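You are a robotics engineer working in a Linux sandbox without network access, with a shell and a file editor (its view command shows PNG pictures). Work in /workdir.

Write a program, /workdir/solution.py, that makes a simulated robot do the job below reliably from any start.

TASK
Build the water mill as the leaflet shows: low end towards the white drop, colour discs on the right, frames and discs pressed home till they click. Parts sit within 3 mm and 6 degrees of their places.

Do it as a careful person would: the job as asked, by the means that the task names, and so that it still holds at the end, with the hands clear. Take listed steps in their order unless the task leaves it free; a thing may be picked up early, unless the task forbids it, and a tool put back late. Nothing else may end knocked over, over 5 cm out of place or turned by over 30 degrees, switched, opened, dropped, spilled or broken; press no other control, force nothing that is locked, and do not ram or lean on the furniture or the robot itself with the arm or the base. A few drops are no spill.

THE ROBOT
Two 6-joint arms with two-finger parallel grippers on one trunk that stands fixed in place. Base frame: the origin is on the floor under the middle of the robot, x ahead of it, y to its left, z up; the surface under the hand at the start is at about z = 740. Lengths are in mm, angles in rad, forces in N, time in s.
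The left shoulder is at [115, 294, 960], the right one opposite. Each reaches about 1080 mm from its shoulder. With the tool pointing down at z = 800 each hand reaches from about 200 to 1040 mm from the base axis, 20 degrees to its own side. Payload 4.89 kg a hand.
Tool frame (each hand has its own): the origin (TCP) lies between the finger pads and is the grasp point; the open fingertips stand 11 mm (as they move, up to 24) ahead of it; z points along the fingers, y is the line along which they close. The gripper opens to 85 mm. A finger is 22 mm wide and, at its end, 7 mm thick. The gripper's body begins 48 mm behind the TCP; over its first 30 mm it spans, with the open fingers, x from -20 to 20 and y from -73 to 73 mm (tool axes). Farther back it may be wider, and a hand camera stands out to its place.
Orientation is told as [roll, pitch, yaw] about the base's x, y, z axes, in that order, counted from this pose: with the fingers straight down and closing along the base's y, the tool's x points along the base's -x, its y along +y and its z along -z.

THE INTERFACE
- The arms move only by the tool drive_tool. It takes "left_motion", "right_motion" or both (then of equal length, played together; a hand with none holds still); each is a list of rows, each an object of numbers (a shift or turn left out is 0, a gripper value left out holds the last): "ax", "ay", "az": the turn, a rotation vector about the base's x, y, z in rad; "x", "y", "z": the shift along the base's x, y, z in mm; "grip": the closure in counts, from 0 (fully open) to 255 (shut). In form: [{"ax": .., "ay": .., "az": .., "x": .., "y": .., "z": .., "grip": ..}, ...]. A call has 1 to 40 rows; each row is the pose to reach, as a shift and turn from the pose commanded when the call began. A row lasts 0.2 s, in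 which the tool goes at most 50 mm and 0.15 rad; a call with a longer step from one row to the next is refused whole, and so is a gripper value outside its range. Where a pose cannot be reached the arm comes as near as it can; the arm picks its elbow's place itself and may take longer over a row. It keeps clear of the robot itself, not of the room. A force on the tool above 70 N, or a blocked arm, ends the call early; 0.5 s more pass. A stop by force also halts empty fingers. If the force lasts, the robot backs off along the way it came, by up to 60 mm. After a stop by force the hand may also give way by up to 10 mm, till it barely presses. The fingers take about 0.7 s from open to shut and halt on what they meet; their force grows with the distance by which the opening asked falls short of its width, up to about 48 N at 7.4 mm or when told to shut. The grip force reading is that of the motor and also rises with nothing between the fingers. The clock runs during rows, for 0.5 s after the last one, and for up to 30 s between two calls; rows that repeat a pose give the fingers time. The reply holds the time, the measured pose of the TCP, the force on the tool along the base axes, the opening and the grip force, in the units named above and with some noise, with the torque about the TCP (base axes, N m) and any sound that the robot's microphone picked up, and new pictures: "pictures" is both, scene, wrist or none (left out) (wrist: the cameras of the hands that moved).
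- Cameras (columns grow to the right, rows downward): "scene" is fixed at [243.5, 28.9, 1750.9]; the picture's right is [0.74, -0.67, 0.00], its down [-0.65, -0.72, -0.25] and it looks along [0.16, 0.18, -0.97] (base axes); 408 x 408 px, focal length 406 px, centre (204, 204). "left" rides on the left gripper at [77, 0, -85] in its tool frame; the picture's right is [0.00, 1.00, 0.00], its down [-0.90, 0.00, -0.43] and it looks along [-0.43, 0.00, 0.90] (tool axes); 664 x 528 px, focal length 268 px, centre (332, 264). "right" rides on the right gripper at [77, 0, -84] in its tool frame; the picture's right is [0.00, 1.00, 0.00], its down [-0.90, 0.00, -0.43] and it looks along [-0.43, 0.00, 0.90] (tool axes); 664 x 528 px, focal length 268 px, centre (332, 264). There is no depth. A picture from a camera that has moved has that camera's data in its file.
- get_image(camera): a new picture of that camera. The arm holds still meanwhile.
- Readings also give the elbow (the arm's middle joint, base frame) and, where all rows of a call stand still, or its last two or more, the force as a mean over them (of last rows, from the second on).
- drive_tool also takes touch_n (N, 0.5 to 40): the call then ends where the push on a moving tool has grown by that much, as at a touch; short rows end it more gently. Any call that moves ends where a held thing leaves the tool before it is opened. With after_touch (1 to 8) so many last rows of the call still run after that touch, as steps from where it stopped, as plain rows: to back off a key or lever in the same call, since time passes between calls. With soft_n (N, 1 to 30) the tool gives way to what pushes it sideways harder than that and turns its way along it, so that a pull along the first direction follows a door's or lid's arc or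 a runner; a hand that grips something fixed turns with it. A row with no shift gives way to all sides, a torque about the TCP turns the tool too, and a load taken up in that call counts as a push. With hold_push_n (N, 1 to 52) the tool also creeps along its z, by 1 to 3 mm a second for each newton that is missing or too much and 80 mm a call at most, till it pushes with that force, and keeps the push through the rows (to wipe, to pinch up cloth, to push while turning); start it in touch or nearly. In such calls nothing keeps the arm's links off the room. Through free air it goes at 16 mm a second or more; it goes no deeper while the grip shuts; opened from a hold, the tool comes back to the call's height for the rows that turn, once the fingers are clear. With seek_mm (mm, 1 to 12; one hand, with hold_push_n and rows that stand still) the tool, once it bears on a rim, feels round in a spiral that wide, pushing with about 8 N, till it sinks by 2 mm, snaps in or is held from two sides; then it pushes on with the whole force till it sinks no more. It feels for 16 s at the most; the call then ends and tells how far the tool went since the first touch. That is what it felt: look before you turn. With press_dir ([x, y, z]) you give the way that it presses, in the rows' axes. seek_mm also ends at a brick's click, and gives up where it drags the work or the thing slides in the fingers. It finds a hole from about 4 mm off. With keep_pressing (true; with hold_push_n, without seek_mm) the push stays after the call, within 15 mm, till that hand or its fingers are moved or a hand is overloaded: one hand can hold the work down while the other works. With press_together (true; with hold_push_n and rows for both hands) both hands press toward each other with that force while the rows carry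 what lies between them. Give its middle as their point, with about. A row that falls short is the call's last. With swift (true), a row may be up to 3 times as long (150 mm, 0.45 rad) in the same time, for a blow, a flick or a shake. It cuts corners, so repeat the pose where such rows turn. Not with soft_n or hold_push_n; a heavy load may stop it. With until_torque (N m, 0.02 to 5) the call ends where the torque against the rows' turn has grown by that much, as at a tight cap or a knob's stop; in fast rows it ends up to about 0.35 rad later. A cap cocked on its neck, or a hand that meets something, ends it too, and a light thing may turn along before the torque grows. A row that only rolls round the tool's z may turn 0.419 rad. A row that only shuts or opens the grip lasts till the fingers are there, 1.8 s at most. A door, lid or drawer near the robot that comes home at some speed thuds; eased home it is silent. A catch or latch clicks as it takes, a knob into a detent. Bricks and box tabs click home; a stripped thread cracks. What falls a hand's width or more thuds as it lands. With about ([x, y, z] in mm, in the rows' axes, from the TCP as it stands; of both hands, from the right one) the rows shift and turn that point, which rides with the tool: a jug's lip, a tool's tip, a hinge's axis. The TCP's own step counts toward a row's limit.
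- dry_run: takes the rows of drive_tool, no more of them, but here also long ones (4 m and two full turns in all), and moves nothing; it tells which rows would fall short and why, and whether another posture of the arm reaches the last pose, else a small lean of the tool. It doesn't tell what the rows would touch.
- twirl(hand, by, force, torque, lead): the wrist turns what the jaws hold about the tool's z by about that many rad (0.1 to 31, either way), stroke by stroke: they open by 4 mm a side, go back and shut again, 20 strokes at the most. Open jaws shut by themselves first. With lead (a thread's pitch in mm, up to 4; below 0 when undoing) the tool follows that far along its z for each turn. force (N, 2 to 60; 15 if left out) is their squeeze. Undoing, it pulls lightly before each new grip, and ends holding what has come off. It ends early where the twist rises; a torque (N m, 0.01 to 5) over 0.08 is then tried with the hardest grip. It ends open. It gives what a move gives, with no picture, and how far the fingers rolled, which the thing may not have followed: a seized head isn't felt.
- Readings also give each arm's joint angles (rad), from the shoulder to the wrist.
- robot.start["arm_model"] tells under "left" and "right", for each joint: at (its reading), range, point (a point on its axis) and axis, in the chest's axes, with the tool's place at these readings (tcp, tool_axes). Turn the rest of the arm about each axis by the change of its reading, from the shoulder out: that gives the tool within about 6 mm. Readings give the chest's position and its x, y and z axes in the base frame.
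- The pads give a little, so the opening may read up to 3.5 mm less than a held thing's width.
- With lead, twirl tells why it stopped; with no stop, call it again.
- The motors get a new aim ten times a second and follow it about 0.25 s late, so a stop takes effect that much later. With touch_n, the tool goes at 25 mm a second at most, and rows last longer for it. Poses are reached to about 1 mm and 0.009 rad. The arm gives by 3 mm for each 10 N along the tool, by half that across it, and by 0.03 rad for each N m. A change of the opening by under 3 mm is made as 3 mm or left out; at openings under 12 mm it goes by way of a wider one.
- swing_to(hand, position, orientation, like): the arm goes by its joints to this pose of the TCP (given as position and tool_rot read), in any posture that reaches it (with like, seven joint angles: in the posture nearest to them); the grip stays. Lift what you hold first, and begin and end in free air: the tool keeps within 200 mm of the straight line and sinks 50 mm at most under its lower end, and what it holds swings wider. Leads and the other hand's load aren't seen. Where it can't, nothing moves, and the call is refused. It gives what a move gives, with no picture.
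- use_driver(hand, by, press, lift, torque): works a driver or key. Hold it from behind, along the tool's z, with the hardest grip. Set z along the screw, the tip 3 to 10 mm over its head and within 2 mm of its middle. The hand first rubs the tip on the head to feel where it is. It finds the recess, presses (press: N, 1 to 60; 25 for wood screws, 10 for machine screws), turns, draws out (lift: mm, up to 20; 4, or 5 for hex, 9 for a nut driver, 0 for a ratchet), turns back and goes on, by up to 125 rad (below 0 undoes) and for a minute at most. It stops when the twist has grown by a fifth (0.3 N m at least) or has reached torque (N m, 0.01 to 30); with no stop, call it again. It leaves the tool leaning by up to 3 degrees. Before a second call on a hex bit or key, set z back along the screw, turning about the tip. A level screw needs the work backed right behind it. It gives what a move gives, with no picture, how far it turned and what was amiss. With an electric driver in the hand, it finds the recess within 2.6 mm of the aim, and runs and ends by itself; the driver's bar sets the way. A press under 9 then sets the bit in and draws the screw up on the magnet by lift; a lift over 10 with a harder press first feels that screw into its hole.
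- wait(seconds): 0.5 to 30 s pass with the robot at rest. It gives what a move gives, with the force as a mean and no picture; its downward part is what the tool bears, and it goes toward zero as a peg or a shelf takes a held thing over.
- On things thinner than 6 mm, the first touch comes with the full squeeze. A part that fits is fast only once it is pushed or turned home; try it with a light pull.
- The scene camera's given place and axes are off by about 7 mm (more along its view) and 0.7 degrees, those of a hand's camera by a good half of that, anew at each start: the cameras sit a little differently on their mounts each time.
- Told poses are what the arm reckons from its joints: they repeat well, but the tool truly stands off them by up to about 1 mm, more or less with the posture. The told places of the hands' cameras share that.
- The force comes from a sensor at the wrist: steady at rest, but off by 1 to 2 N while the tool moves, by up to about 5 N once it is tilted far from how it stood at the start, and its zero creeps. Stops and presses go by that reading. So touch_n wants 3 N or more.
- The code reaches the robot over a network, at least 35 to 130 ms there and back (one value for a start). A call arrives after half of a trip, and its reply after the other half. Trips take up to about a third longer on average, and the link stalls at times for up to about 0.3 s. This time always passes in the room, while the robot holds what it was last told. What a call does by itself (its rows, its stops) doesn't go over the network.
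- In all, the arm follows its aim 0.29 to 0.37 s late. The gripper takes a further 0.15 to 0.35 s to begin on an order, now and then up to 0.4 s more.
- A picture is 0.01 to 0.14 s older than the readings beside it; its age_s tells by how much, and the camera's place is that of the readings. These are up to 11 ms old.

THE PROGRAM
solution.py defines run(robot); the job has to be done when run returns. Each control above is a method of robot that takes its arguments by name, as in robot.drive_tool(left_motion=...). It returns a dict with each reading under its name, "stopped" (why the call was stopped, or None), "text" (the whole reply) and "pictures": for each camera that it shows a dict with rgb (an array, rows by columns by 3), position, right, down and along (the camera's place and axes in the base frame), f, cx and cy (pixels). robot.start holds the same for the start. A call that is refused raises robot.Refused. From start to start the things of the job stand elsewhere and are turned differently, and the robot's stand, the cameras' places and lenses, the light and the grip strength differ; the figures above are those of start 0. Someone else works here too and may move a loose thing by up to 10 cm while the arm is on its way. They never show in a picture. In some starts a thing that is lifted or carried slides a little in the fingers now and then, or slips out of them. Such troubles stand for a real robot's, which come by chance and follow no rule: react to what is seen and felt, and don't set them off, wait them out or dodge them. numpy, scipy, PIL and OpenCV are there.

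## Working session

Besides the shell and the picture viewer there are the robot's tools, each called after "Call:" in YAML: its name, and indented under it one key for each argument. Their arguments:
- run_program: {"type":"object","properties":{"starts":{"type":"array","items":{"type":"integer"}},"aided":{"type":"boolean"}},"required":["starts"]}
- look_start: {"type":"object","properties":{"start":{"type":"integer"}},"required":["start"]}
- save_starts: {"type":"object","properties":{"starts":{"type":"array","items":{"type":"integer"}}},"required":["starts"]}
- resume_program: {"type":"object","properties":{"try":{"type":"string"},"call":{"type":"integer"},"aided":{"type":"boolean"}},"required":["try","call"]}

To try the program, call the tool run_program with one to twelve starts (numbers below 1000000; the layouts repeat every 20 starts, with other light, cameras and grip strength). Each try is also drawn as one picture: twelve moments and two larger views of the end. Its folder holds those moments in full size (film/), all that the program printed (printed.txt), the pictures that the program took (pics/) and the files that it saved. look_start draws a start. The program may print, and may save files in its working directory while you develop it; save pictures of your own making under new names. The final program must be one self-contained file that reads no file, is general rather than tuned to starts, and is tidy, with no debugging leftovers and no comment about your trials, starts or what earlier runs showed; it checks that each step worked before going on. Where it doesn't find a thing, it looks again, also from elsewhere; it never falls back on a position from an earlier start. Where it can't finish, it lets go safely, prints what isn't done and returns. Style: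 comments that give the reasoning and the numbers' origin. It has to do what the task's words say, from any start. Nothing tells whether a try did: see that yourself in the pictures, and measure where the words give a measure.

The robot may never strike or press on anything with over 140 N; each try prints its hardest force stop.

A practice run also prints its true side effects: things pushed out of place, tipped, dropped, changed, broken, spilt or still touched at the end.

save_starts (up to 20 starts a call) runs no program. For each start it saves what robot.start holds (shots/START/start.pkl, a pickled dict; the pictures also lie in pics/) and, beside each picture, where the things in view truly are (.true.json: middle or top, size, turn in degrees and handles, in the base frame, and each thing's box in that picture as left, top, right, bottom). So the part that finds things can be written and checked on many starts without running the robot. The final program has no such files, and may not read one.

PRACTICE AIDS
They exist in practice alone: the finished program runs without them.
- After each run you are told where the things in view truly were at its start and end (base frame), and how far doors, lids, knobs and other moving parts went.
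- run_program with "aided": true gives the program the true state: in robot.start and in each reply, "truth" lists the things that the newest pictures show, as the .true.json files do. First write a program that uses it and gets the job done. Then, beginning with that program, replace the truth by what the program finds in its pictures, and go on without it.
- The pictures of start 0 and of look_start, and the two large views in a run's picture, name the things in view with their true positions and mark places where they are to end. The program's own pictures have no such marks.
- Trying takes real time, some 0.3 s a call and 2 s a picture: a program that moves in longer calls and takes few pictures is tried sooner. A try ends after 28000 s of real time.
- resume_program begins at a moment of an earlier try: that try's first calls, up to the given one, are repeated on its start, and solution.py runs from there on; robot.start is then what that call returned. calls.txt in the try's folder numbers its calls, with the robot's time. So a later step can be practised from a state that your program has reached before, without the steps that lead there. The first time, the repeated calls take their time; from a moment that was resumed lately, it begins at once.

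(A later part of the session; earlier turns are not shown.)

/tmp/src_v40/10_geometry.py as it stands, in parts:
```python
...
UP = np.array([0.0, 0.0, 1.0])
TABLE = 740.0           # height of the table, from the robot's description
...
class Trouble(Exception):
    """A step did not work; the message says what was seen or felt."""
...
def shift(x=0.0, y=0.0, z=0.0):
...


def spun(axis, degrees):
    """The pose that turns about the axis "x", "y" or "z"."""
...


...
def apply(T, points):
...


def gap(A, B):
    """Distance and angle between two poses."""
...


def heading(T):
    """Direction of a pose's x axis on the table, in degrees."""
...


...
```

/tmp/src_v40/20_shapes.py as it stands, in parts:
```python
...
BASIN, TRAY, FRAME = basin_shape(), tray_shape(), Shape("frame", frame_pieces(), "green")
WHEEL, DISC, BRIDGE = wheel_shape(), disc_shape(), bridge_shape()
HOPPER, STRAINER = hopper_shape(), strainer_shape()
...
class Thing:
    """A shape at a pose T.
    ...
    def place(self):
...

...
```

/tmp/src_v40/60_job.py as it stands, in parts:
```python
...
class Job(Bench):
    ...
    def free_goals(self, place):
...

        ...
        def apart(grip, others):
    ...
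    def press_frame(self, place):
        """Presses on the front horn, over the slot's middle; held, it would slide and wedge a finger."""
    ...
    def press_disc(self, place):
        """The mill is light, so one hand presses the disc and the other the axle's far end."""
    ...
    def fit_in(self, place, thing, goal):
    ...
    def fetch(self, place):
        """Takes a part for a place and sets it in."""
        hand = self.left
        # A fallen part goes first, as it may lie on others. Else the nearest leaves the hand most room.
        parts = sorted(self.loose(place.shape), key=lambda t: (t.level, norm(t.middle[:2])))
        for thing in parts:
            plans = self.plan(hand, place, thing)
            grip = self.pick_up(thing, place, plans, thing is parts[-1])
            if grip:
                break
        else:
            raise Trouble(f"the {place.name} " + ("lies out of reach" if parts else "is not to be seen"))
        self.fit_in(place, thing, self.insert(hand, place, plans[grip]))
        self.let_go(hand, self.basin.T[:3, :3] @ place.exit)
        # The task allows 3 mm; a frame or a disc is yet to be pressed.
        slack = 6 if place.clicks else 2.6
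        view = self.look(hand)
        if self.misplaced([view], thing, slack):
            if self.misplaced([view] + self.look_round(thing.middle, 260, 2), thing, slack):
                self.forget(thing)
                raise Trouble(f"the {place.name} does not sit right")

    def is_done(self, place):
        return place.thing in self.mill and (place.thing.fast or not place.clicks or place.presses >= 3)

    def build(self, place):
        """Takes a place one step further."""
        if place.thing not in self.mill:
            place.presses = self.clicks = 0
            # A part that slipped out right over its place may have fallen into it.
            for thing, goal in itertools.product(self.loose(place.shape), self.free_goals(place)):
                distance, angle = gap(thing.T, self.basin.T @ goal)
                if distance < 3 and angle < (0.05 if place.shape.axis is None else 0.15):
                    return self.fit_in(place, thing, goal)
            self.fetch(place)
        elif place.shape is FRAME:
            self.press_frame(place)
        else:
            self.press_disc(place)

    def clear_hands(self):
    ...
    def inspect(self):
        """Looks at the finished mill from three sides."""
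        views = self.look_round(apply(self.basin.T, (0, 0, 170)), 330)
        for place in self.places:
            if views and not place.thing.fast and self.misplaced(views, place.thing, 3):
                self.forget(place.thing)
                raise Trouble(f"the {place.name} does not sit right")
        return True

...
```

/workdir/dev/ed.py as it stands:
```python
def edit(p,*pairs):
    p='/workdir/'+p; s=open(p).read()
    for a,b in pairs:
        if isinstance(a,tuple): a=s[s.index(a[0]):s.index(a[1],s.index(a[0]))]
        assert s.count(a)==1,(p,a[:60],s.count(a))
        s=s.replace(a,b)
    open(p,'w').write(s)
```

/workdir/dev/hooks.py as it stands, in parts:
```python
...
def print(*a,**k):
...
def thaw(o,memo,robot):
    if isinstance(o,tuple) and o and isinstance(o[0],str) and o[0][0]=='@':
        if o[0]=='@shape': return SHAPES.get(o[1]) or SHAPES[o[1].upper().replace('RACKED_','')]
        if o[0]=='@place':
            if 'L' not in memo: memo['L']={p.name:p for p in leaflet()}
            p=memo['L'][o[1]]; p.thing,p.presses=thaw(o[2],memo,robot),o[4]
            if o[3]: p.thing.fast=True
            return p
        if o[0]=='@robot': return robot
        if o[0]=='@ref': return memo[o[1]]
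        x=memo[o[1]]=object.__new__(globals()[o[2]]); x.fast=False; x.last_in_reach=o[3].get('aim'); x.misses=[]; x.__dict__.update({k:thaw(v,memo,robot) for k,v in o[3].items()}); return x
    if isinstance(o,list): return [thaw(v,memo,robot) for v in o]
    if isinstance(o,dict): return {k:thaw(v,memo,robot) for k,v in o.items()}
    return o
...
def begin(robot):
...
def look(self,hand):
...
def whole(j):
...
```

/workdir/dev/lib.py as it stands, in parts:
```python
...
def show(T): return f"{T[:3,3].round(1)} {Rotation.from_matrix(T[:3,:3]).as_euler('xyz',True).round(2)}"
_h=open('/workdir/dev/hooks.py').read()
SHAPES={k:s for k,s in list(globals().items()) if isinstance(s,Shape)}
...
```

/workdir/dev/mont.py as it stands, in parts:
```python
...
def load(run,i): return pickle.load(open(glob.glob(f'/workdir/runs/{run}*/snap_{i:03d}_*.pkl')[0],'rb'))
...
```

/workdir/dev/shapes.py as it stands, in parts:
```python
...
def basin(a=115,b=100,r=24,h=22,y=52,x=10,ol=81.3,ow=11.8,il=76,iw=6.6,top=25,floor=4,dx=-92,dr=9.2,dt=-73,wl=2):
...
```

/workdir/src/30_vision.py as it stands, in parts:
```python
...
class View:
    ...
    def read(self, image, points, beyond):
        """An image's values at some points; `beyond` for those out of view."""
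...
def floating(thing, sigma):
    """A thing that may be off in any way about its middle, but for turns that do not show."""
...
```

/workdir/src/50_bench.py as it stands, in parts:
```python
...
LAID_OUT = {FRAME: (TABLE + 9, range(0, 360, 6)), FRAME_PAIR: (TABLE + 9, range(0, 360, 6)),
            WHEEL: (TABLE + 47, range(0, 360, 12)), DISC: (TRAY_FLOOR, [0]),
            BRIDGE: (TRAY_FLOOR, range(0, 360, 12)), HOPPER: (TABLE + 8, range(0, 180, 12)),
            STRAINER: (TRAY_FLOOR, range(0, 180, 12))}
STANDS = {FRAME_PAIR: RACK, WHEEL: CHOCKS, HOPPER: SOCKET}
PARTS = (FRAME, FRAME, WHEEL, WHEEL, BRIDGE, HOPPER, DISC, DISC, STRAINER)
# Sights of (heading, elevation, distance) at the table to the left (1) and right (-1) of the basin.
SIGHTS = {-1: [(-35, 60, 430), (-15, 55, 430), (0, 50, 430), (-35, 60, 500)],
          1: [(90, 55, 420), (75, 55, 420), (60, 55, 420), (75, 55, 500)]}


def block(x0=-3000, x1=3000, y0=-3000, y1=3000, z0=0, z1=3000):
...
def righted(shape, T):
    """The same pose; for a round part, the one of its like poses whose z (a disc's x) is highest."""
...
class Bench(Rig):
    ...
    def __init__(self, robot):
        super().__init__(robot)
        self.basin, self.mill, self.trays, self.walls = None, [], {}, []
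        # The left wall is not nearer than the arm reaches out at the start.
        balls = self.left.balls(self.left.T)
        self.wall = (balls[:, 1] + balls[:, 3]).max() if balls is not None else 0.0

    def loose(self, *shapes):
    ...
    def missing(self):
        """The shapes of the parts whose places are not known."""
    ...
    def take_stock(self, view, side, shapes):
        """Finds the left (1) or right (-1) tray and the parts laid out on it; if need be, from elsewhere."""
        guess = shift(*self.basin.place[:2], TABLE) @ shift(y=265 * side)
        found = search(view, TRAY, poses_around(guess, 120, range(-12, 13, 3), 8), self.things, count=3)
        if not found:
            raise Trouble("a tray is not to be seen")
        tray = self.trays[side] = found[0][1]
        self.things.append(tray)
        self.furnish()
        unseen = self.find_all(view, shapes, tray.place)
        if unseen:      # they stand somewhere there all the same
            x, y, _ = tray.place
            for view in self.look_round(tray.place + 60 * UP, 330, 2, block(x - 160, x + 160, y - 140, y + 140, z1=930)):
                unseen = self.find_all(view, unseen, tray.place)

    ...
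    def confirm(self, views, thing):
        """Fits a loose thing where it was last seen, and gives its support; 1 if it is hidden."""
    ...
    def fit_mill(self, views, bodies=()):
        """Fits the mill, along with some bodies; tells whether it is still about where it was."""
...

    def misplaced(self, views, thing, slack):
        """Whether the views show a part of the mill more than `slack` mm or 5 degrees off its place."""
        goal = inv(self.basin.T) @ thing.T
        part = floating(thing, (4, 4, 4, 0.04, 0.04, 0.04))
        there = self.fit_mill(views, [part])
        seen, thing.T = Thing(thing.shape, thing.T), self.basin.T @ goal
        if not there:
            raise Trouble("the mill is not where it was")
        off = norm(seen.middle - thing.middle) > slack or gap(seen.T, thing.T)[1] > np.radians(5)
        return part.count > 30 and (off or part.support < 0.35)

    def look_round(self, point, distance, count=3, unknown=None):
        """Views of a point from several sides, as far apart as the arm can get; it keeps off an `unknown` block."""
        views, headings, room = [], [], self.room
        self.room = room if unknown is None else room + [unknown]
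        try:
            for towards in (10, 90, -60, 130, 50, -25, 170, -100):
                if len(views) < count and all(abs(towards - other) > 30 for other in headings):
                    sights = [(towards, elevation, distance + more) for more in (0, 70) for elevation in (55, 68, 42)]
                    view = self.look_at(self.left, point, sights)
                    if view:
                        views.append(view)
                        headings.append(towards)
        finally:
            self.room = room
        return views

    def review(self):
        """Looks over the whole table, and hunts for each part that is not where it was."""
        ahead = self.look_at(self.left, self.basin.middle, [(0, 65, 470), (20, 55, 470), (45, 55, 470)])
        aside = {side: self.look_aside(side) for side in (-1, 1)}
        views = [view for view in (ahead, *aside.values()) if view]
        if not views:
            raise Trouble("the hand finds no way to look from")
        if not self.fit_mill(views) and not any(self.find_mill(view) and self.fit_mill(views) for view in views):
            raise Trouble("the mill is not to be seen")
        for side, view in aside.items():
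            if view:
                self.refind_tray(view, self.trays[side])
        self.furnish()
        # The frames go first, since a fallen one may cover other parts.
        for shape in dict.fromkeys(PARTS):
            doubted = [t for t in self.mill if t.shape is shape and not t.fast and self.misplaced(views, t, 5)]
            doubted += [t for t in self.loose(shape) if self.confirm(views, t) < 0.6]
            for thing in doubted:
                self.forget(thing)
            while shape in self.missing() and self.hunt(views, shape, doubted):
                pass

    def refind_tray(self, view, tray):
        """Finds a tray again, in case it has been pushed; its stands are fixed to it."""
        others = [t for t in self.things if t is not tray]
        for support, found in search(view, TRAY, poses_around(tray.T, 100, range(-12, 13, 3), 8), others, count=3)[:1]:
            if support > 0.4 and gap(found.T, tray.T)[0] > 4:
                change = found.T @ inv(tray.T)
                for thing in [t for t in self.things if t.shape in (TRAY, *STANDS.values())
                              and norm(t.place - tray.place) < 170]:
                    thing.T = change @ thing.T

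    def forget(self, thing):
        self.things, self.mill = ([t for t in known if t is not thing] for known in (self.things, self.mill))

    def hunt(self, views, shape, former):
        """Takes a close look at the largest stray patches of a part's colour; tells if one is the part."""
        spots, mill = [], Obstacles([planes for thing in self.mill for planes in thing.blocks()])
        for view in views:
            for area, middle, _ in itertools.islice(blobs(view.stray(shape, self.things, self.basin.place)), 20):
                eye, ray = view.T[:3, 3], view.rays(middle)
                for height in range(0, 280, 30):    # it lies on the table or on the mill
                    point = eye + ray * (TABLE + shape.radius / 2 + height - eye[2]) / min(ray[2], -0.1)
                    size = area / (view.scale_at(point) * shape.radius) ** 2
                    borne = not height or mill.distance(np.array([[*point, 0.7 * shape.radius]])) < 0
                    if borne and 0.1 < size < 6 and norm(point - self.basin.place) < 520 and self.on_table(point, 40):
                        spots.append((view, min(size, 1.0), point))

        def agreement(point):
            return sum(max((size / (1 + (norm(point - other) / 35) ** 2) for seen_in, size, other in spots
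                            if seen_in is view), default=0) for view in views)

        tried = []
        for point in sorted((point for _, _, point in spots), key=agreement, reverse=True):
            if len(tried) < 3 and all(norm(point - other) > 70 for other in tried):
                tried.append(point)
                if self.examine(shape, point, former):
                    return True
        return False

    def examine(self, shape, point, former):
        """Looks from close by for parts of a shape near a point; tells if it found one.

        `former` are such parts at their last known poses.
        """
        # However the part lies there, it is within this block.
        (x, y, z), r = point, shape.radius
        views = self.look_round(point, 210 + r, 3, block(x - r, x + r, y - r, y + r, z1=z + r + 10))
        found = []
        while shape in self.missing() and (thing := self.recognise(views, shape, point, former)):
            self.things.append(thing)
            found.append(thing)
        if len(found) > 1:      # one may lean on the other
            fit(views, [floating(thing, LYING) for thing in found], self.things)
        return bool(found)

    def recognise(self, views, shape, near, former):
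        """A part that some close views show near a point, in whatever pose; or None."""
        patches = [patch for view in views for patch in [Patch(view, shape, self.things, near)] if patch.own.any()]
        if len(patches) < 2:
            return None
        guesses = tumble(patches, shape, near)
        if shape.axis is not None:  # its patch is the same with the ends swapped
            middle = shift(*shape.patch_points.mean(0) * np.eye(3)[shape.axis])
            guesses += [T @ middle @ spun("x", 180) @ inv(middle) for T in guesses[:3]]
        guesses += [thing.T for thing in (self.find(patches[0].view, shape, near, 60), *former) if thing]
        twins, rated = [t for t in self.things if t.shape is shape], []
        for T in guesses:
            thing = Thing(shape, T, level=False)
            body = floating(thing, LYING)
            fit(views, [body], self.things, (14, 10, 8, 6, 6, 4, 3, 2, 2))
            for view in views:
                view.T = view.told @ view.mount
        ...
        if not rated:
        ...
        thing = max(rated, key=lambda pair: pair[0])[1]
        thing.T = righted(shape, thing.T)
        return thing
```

```bash
cd /workdir && cat > /tmp/e1.py <<'EOF'
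exec(open('dev/ed.py').read())
edit('src/50_bench.py',
('''PARTS = (FRAME, FRAME, WHEEL, WHEEL, BRIDGE, HOPPER, DISC, DISC, STRAINER)
''','''PARTS = (FRAME, FRAME, WHEEL, WHEEL, BRIDGE, HOPPER, DISC, DISC, STRAINER)
# How far off its place a part may sit in the mill, as (mm, degrees). The task allows 3 and 6. A frame or a
# disc that is yet to be pressed need only have entered: its slot is 17 mm deep, its bore 13.
SEATED, ENTERED = (2.8, 5), {FRAME: (6, 6), DISC: (10, 20)}
'''),
('''        self.basin, self.mill, self.trays, self.walls = None, [], {}, []
''','''        self.basin, self.mill, self.trays, self.walls = None, [], {}, []
        self.lost, self.searched = [], []   # parts at their last known poses; (shape, point) examined in vain
'''),
('''            for view in self.look_round(tray.place + 60 * UP, 330, 2, block(x - 160, x + 160, y - 140, y + 140, z1=930)):
''','''            unknown = block(x - 160, x + 160, y - 140, y + 140, z1=TABLE + 190)
            for view in self.look_round(tray.place + 60 * UP, 330, 2, unknown):
'''),
(('''    def misplaced(self''','''    def look_round('''),'''    def misplaced(self, views, thing):
        """Whether some views show that a part of the mill is off its place."""
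        goal, (distance, degrees) = inv(self.basin.T) @ thing.T, ENTERED.get(thing.shape, SEATED)
        part = floating(thing, [max(4, 0.7 * distance)] * 3 + [np.radians(degrees) / 2] * 3)
        there = self.fit_mill(views, [part])
        seen, thing.T = Thing(thing.shape, thing.T), self.basin.T @ goal
        if not there:
            raise Trouble("the mill is not where it was")
        off = norm(seen.middle - thing.middle) > distance or gap(seen.T, thing.T)[1] > np.radians(degrees)
        return part.count > 30 and (off or part.support < 0.35)

    def check_seat(self, views, thing):
        """Tells if a part of the mill sits right; before it is given up, it is looked at from close by."""
        if not thing.fast and self.misplaced(views, thing):
            if self.misplaced(self.look_round(thing.middle, 260) or views, thing):
                self.forget(thing)
        return thing in self.mill

'''),
(('''        # The frames go first, since a fallen''','''    def refind_tray('''),'''        # The frames go first, since a fallen one may cover other parts.
        for shape in dict.fromkeys(PARTS):
            for thing in [t for t in self.things if t.shape is shape]:
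                if thing in self.mill:
                    self.check_seat(views, thing)
                elif self.confirm(views, thing) < 0.6:
                    self.forget(thing)
            while shape in self.missing() and self.hunt(views, shape):
                pass

'''),
(('''    def forget(self''','''        spots, mill = [], Obst'''),'''    def forget(self, thing):
        self.things, self.mill = ([t for t in known if t is not thing] for known in (self.things, self.mill))
        self.lost.append(thing)

    def hunt(self, views, shape):
        """Looks closely where a part was last, and at the largest stray patches of its colour; tells if it is found."""
        former = [t for t in self.lost if t.shape is shape]
'''),
(('''        tried = []
        for point in sorted(''','''    def examine('''),'''        def failures(point):
            return sum(sought is shape and norm(point - other) < 70 for sought, other in self.searched)

        points = [t.middle for t in former] + sorted((point for _, _, point in spots), key=agreement, reverse=True)
        for _ in range(3 + len(former)):
            if not points:
                break
            point = min(points, key=failures)
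            if self.examine(shape, point, former):
                if shape not in self.missing():
                    self.lost = [t for t in self.lost if t.shape is not shape]
                    self.searched = [spot for spot in self.searched if spot[0] is not shape]
                return True
            self.searched.append((shape, point))
            points = [other for other in points if norm(point - other) > 70]
        return False

'''),
('''        thing.T = righted(shape, thing.T)
        return thing
''','''        thing.T = righted(shape, thing.T)
        # If it stands as it was laid out, its height and tilt are known better than the pictures tell.
        level = shift(*thing.place[:2], LAID_OUT[shape][0]) @ spun("z", heading(thing.T))
        if norm(apply(level, shape.corners) - apply(thing.T, shape.corners), axis=1).max() < 3:
            thing.T, thing.level = level, True
        return thing
'''),
)
edit('src/60_job.py',
(('''        # The task allows 3 mm; a frame''','''    def is_done('''),'''        if not self.check_seat([self.look(hand)], thing):
            raise Trouble(f"the {place.name} does not sit right")

'''),
('''                distance, angle = gap(thing.T, self.basin.T @ goal)
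                if distance < 3 and angle < (0.05 if place.shape.axis is None else 0.15):
                    return self.fit_in(place, thing, goal)
''','''                (distance, angle), limits = gap(thing.T, self.basin.T @ goal), ENTERED.get(place.shape, SEATED)
                # A round part's goals are 15 degrees apart.
                if distance < limits[0] and np.degrees(angle) < np.hypot(limits[1], 7.5 * bool(place.shape.axis)):
                    return self.fit_in(place, thing, goal)
'''),
('''        elif place.shape is FRAME:
            self.press_frame(place)
        else:
            self.press_disc(place)
''','''        else:
            (self.press_frame if place.shape is FRAME else self.press_disc)(place)
            if not place.thing.fast:
                raise Trouble(f"the {place.name} did not click")
'''),
('''            if views and not place.thing.fast and self.misplaced(views, place.thing, 3):
                self.forget(place.thing)
                raise''','''            if views and not self.check_seat(views, place.thing):
                raise'''),
)
edit('dev/hooks.py',("x.misses=[];","x.misses=[]; x.lost=[]; x.searched=[];"))
EOF
python3 /tmp/e1.py && python3 dev/build.py && awk 'length>120{print FILENAME": "FNR": "length}' src/*.py; cat dev/lib.py | head -60; grep -n "" runs/041_start53/log.txt | sed -n '/#159 /,/#200 /p' | cut -c1-200 | head -90
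```

```text
import sys,glob,pickle,json,time
sys.path.insert(0,'/workdir/dev')
exec(''.join(open(f).read() for f in sorted(glob.glob('/workdir/src/[0-9]*.py'))))
from PIL import Image
from mont import load,mont
def overlay(view,things,sc=2,crop=None,others=()):
    im=cv2.resize((255*(view.image/255.)**0.8).astype('uint8'),None,fx=sc,fy=sc,interpolation=cv2.INTER_CUBIC)
    allp=[]
    for t in things:
        P,n,c,_,s=visible_edges(view,t,[o for o in [*things,*others] if o is not t]+(view.hiders if t.shape.name!='pads' else [])); uv=view.project(apply(t.T,P)); allp.append(uv)
        for p,sl in zip(uv,s):
            q=np.round((p+0.5)*sc-0.5).astype(int); k=1+(sc>1.5); im[q[1]:q[1]+k,q[0]:q[0]+k]=(255,0,255) if sl else (0,255,255)
    if crop and allp:
        a=np.vstack(allp); lo=np.maximum(a.min(0)-crop,0)*sc; hi=(a.max(0)+crop)*sc
        im=im[int(lo[1]):int(hi[1]),int(lo[0]):int(hi[0])]
    return Image.fromarray(im[::-1,::-1].copy())
NAMES={'mill basin':(BASIN,90,740),'side frame':(FRAME,90,749),'paddle wheel':(WHEEL,-93+3,787),'colour disc':(DISC,0,745),'yellow bridge':(BRIDGE,90,745),'orange hopper':(HOPPER,90,748),'hopper strainer':(STRAINER,90,745),'frame tray':(TRAY,90,740),'wheel tray':(TRAY,90,740)}
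def true_things(lst):
    out=[]
    for t in lst:
        if t['name'] in NAMES:
            sh,dy,z=NAMES[t['name']]; out.append(Thing(sh,shift(*t['centre'][:2],z)@spun('z',t['yaw']+dy)))
    return out
def show(T): return f"{T[:3,3].round(1)} {Rotation.from_matrix(T[:3,:3]).as_euler('xyz',True).round(2)}"
_h=open('/workdir/dev/hooks.py').read()
SHAPES={k:s for k,s in list(globals().items()) if isinstance(s,Shape)}
class Spy: pass
exec(_h[_h.index('def freeze'):_h.index('def checkpoint')])
def runpath(run):
    r,_,st=str(run).partition('_'); return glob.glob(f'/workdir/runs/{int(r):03d}_start{st or "*"}')[0]
def getview(run,n):
    pic,name,st,truth=pickle.load(open(f'{runpath(run)}/view_{n:03d}.pkl','rb')); j=thaw(st,{},None); h=getattr(j,name)
    v=View(pic,h.cast,h.mount); v.hiders=[j.left.fingers(),j.right.fingers()]; v.pads=h.pads(); return v,j,h
def getcp(run,name): return thaw(pickle.load(open(f'{runpath(run)}/cp_{name}.pkl','rb'))[1],{},None)
np.set_printoptions(suppress=True,linewidth=200)
def residuals(v,t,others,key=None):
    P,n,c,s,b=visible_edges(v,t,[o for o in others if o is not t]+v.hiders); W=apply(t.T,P)
    m,su=find_edges(v,v.project(W),n,c,b,2); d=apply(inv(v.T),W)[:,2]; mm=m*d/v.focal
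    G={}
    for p,x,w,sl,nn,cc in zip(P,mm,su,s,n,c): G.setdefault(key(p,sl,nn,cc),[]).append((x,w))
    for k in sorted(G):
        a=np.array(G[k]); ok=a[:,1]>0.15
        if len(a)>=5: print('     ',k,len(a),ok.sum(),round(np.median(a[ok,0]),2) if ok.any() else None)
def why(j,h,T,opening,ignore=()):
    a=posture(h.side,T)
    if a is None: return 'IK'
    b=h.balls(T,opening)
    if b is None: return f'roll{a[0][5]:.1f}'
    best=[]
    def d(planes): 
        x=(b[:,:3]@planes[:,:3].T+planes[:,3]).max(1)-b[:,3]; return x.min(),x.argmin()
    for k,p in enumerate(j.room): best.append((*d(p),f'room{k}'))
    for t in j.things:
        if t is not h.load and t not in ignore:
            for p in t.blocks(): best.append((*d(p),t.shape.name))
    o=j.other(h); ob=o.balls(o.T); x=norm(b[:,None,:3]-ob[:,:3],axis=2)-b[:,3:]-ob[:,3]; best.append((x.min(),x.min(1).argmin(),'arm'))
    c,k,nm=min(best); part=['upper','elbow','fore','w1','w2','w3','body','cam','finger','load'][np.searchsorted([7,10,19,23,26,31,32,34,52],k,side='right')]
    return f'{c:.0f}:{part}-{nm}'
def supportpic(v,things,others,sc=4,crop=None):
    im=cv2.resize((255*(v.image/255.)**0.6).astype('uint8'),None,fx=sc,fy=sc,interpolation=cv2.INTER_CUBIC)
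245:#159 t266.4 r 5r  p[289.8, -379.8, 1120.1] F[0.9, 0.4, -0.2] M[-0.03, 0.14, 0.01] o0.0  
246:== checkpoint 159 after call 159
247:===== upper disc cpu 27
248:#161 t271.2 l 13r g63  p[495.6, 684.9, 812.8] F[0.0, -1.4, -1.2] M[0.29, -0.03, -0.02] o64.0  
249:#162 look left
250:   fit disc sup 0.84 n 85 dx [ 2.03 -0.85 -0.03] [-0.   -0.    7.02] -> [497.1 693.5 745. ] [-0.   -0.    7.36]
251:   search disc [(0.99, [497.0, 693.0, 745.0], 7)]
252:#164 t273.3 l 2r g63  p[498.1, 683.8, 812.3] F[-0.9, -1.0, -0.8] M[0.2, -0.09, -0.15] o64.0  
253:#165 look left
254:   fit disc sup 0.82 n 83 dx [ 0.21 -0.08 -0.01] [-0.   -0.    3.03] -> [497.3 693.4 745. ] [-0.   -0.    9.69]
255:   search disc [(0.98, [497.0, 694.0, 745.0], 15)]
256:#167 t275.3 l 3r g63  p[499.6, 684.5, 812.4] F[-0.3, -2.6, -1.2] M[0.37, -0.01, -0.17] o64.0  
257:#168 look left
258:   fit disc sup 0.93 n 84 dx [ 0.04 -0.02 -0.02] [-0.01 -0.    5.3 ] -> [497.4 693.5 745. ] [-0.01 -0.   20.67]
259:#169 t276.6 l 2r  p[500.2, 684.5, 802.6] F[0.3, -1.0, -1.0] M[0.21, 0.04, -0.04] o64.0  
260:#170 t278.9 l 8r {'touch_n': 8} p[500.6, 685.4, 767.3] F[0.4, -1.3, 0.8] M[0.03, -0.04, -0.04] o64.0  
261:#171 t280.5 l 2r g255  p[500.5, 685.2, 767.3] F[0.2, -1.2, 0.2] M[0.09, -0.03, -0.06] o47.6  
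262:   TAKE disc [497.4 693.5 745. ] [-0.01 -0.   20.67] lean in part 55 dir [ 0.    0.82 -0.57] world [-0.29  0.77 -0.57] w48.0
263:#172 t282.2 l 5r  p[500.3, 685.3, 792.4] F[0.2, -1.0, -1.5] M[0.24, 0.03, -0.08] o47.6  
264:#174 t287.4 l 20r  p[601.8, 444.6, 980.1] F[-0.4, -0.1, -1.5] M[0.15, -0.02, -0.07] o47.6  
265:#175 t291.3 l 16r  p[686.4, 244.9, 900.1] F[-0.4, -1.3, -1.1] M[0.25, -0.05, -0.06] o47.6  
266:#176 look left
267:   fit disc sup 0.76 n 58 dx [-2.99  0.03  0.25] [0.06 9.11 0.08] -> [683.5 267.9 889.3] [ -80.97    0.34 -172.69]
268:   fit basin sup 0.87 n 512 dx [-0.18 -0.77  0.02] [-0.2  -0.07  0.2 ] -> [641.1 359.3 740. ] [-0.2  -0.07  7.65]
269:#177 t293.3 l 3r  p[684.7, 257.2, 898.3] F[-0.7, -1.1, -1.1] M[0.22, -0.1, -0.11] o47.6  
270:#178 look left
271:   fit disc sup 0.70 n 64 dx [-0.57  0.08  0.05] [0.03 3.36 0.05] -> [681.4 281.6 890.2] [ -86.6     0.24 -172.52]
272:   fit basin sup 0.88 n 499 dx [ 0.13 -0.13  0.12] [-0.02 -0.1  -0.17] -> [641.2 359.2 740.1] [-0.02 -0.1   7.47]
273:#179 t295.0 l 2r  p[684.7, 259.0, 898.1] F[0.2, -2.1, -1.2] M[0.33, 0.0, -0.04] o47.6  
274:#180 t296.9 l 6r {'touch_n': 5} p[684.2, 265.3, 897.7] F[0.0, -1.6, -2.0] M[0.29, -0.02, -0.06] o47.6  
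275:#181 look left
276:   fit disc sup 0.78 n 63 dx [-0.23  0.36  0.57] [-0.09 -1.18 -0.01] -> [680.3 290.8 891.4] [ -91.1    0.  -172.4]
277:   fit basin sup 0.87 n 503 dx [0.16 0.25 0.29] [-0.02 -0.16 -0.04] -> [641.4 359.4 740.3] [-0.02 -0.16  7.44]
278:#182 t299.5 l 7r {'touch_n': 5} p[683.2, 272.5, 898.4] F[0.6, -2.6, -2.4] M[0.29, 0.04, 0.0] o47.6  
279:#183 look left
280:   fit disc sup 0.65 n 72 dx [-0.   -0.14 -0.42] [0.08 1.48 0.04] -> [679.6 297.4 891.2] [ -88.41    0.23 -172.47]
281:   fit basin sup 0.84 n 513 dx [0.06 1.28 0.2 ] [ 0.04 -0.16  0.19] -> [641.3 360.7 740.2] [ 0.04 -0.16  7.63]
282:#184 t301.8 l 2r g75  p[683.3, 273.6, 898.6] F[-0.2, -1.9, -1.2] M[0.33, -0.03, -0.08] o60.5  
283:#185 t303.2 l 4r  p[686.2, 248.5, 913.5] F[-1.2, -1.0, -1.6] M[0.28, -0.11, -0.16] o60.5  
284:#186 look left
285:   fit disc sup 0.65 n 95 dx [-0.35  0.5   4.51] [-1.49  0.04  0.  ] -> [680.2 295.7 890.9] [ -91.53    0.16 -172.41]
286:   fit basin sup 0.87 n 576 dx [-0.41  0.82 -0.01] [-0.2  -0.12  0.47] -> [640.8 361.5 740. ] [-0.2  -0.12  8.1 ]
287:#188 t307.4 l 13r  p[635.2, 285.9, 1053.9] F[-1.6, -1.2, -0.8] M[0.18, -0.27, 0.06] o60.5  
288:#189 t309.0 l 2r g0  p[635.0, 285.6, 1053.6] F[-1.8, -1.2, -0.5] M[0.18, -0.26, 0.06] o85.2  
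289:#190 look left
290:#192 t312.4 l 12r  p[679.7, 246.9, 1053.0] F[-1.5, -0.7, -1.8] M[0.21, -0.2, -0.09] o85.2  
291:#193 look left
292:   fit disc sup 0.39 n 217 dx [-0.31  1.51  3.95] [-5.55  1.1   0.  ] -> [680.3 297.9 890.6] [ -95.35    0.07 -173.  ]
293:   fit basin sup 0.79 n 2304 dx [ 0.45  0.02 -0.56] [-0.16 -0.09 -0.22] -> [641.2 361.5 739.4] [-0.16 -0.09  7.88]
294:Setback: the upper disc does not sit right.
295:#195 t317.4 l 13r  p[534.9, 361.0, 1109.4] F[-0.6, -0.9, 0.2] M[0.15, -0.08, 0.03] o85.2  
296:#196 look left
297:#198 t319.6 l 6r  p[545.0, 258.9, 1071.8] F[-1.1, -1.1, 0.9] M[0.19, -0.12, 0.09] o85.2  
298:#199 look left
299:#201 t324.0 l 17r  p[640.8, 393.7, 1052.2] F[-0.7, -0.9, -1.2] M[0.19, -0.11, -0.06] o85.2  
300:#202 look left
301:   fit basin sup 0.75 n 2668 dx [ 1.03 -0.42 -1.3 ] [-0.09 -0.11  0.08] -> [642.3 361.3 738.7] [-0.09 -0.11  7.96]
302:   search tray [(0.98, [604.0, 94.0, 741.0], 1), (0.98, [604.0, 94.0, 741.0], 1), (0.98, [604.0, 94.0, 741.0], 1)]
303:   search tray [(0.78, [591.0, 636.0, 742.0], 1), (0.78, [592.0, 635.0, 742.0], 1), (0.77, [592.0, 635.0, 742.0], 1)]
304:   fit wheel sup 0.84 n 533 dx [-0.8   0.21  0.32] [ 0.28 -0.    0.15] -> [601.7 355.9 814.6] [ 0.2  -0.11  8.1 ]
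305:   fit basin sup 0.73 n 2139 dx [ 0.07 -0.05 -1.24] [-0.08 -0.08  0.08] -> [642.4 361.2 738.8] [-0.08 -0.08  8.04]
306:   fit wheel sup 0.75 n 546 dx [ 0.28  0.65 -0.2 ] [-0.07  0.   -0.07] -> [672.  366.3 889.6] [-0.15 -0.08  7.97]
307:   fit basin sup 0.79 n 2106 dx [-0.05  0.25 -1.49] [ 0.11 -0.18 -0.06] -> [642.3 361.5 738.5] [ 0.11 -0.18  7.98]
308:   fit bridge sup 0.86 n 809 dx [ 0.   -0.22  0.04] [-0.14 -0.28 -0.22] -> [637.3 576.9 745. ] [-0.14 -0.29 90.68]
309:   fit hopper sup 0.96 n 257 dx [-0.11  0.63 -0.5 ] [0.06 0.04 0.74] -> [497.3 158.3 747.5] [0.06 0.04 0.68]
310:#204 t331.4 l 12r  p[365.0, 151.8, 894.5] F[-1.4, -1.4, -0.1] M[0.2, -0.19, 0.08] o85.2  
311:#205 look left
312:#207 t334.8 l 12r  p[396.6, 124.7, 893.9] F[-1.2, -1.2, -0.7] M[0.21, -0.17, -0.08] o85.2  
313:#208 look left
314:#210 t339.9 l 20r  p[380.6, 185.2, 894.8] F[-1.0, -1.8, 1.4] M[0.32, -0.1, 0.12] o85.2  
315:#211 t340.8 l 1r  p[380.7, 185.3, 894.8] F[-0.5, -1.8, 1.5] M[0.33, -0.03, 0.09] o85.2  
316:#212 look left
317:   RECOGNISED disc 3 views near [397. 157. 753.] None
318:#214 t343.8 l 10r  p[360.5, 323.3, 898.0] F[-0.9, -1.4, 0.3] M[0.22, -0.12, 0.03] o85.2  
319:#215 look left
320:#217 t347.2 l 12r  p[360.4, 290.2, 894.4] F[-0.2, -0.6, -1.4] M[0.17, -0.03, -0.03] o85.2  
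321:#218 look left
322:#220 t351.6 l 17r  p[367.8, 373.7, 888.5] F[-1.2, -0.4, 1.8] M[0.17, -0.14, 0.1] o85.2  
323:#221 look left
324:   RECOGNISED disc 3 views near [360. 323. 753.] None
325:#223 t354.9 l 11r  p[429.0, -92.1, 951.7] F[-2.3, -2.4, -0.2] M[0.33, -0.32, 0.11] o85.2  
326:#224 look left
327:#226 t359.2 l 16r  p[468.7, -114.0, 959.4] F[-1.3, -1.4, -0.7] M[0.21, -0.19, -0.02] o85.2  
328:#227 look left
329:#229 t364.2 l 20r  p[446.4, -55.1, 959.5] F[-1.2, -1.7, 1.3] M[0.29, -0.11, 0.17] o85.2  
330:#230 t367.3 l 12r  p[437.5, -33.7, 876.1] F[-1.8, -2.1, 2.1] M[0.39, -0.09, 0.29] o85.2  
331:#231 look left
332:   RECOGNISED disc 3 views near [500. -79. 753.] None
333:   fit strainer sup 1.00 n 167 dx [-0.28  1.84  0.26] [-0.   -0.   -0.06] -> [502.4  28.5 745.3] [-0.   -0.    3.94]
334:== checkpoint 231 after call 231
```

```bash
cd /workdir && cat > /tmp/e1.py <<'EOF'
exec(open('dev/ed.py').read())
edit('src/50_bench.py',
('''        if not thing.fast and self.misplaced(views, thing):
            if self.misplaced(self.look_round(thing.middle, 260) or views, thing):
''','''        if not thing.fast and self.misplaced(views, thing):
            if self.misplaced(views + self.look_round(thing.middle, 260, 2), thing):
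'''))
edit('src/60_job.py',
(('''                (distance, angle), limits = gap''','''                    return self.fit_in(place, thing, goal)'''),
'''                distance, angle = gap(thing.T, self.basin.T @ goal)
                if distance < most and np.degrees(angle) < np.hypot(degrees, between_goals):
'''),
('''            for thing, goal in itertools.product(self.loose(place.shape), self.free_goals(place)):
''','''            most, degrees = ENTERED.get(place.shape, SEATED)
            between_goals = 0 if place.shape.axis is None else 7.5      # a round part has one every 15 degrees
            for thing, goal in itertools.product(self.loose(place.shape), self.free_goals(place)):
'''))
EOF
python3 /tmp/e1.py
cat > dev/x14.py <<'EOF'
# resume from a view: forget the last mill part as if it had been given up, then go on
def run(robot):
    j=begin(robot); j.was_surveyed=True
    t=j.mill[-1]; print('INJECT forget',t.shape.name); j.forget(t)
    j.review(); whole(j)
EOF
python3 - <<'EOF'
import pickle
for n in (186,193):
    pic,name,st,truth=pickle.load(open(f'/workdir/runs/041_start53/view_{n}.pkl','rb'))
    pickle.dump((n,st),open(f'/tmp/cp53_{n}.pkl','wb'))
EOF
python3 dev/build.py dev/x14.py /tmp/cp53_193.pkl
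```

```text
resume after call 193
```

Call:
resume_program:
  try: "041_start53"
  call: 193

```text
start 53: the program ran to its end; ended at 618 s after 171 calls; force stops 0; side effects: none; picture: runs/042_start53/film.png
truly, at the start (base frame, mm): mill basin middle [638.0, 358.0, 753.0], turned -83.0 degrees; paddle wheel middle [695.0, 87.0, 787.0], turned 94.0 degrees; paddle wheel middle [595.0, 86.0, 787.0], turned 94.0 degrees; yellow bridge middle [638.0, 576.0, 773.0], turned 0.0 degrees; orange hopper middle [497.0, 158.0, 784.0], turned -89.0 degrees; hopper strainer middle [501.0, 28.0, 763.0], turned -86.0 degrees; side frame middle [639.0, 732.0, 836.0], turned -90.0 degrees; colour disc middle [497.0, 694.0, 753.0], turned -65.0 degrees; side frame middle [639.0, 675.0, 836.0], turned -90.0 degrees; colour disc middle [498.0, 594.0, 753.0], turned -40.0 degrees; wheel tray middle [603.0, 94.0, 753.0], turned -89.0 degrees; frame tray middle [592.0, 640.0, 752.0], turned -90.0 degrees; mini oven door middle [677.0, -361.0, 1053.0], turned to -0.0 degrees (shut 0.0, open 88.0)
truly, at the end (base frame, mm): mill basin middle [641.0, 361.0, 753.0], turned -81.0 degrees; paddle wheel middle [671.0, 358.0, 891.0], turned -171.0 degrees; paddle wheel middle [602.0, 348.0, 816.0], turned 9.0 degrees; yellow bridge middle [673.0, 367.0, 936.0], turned -82.0 degrees; orange hopper middle [648.0, 363.0, 982.0], turned -81.0 degrees; hopper strainer middle [649.0, 363.0, 1020.0], turned -81.0 degrees; side frame middle [645.0, 414.0, 835.0], turned -81.0 degrees; colour disc middle [681.0, 294.0, 891.0], turned -171.0 degrees; side frame middle [661.0, 312.0, 835.0], turned -81.0 degrees; colour disc middle [612.0, 284.0, 816.0],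 turned -171.0 degrees; mini oven door middle [677.0, -361.0, 1053.0], turned to -0.0 degrees (shut 0.0, open 88.0)
truly, parts that move: mini oven door turns from 0 (shut) to 88 (open) degrees: -0 at the start, -0 to -0 on the way, -0 at the end
#193 INJECT forget disc
#230 Setback: the upper disc did not click.
#265 Setback: the upper disc did not click.
#364 The mill is built.
```

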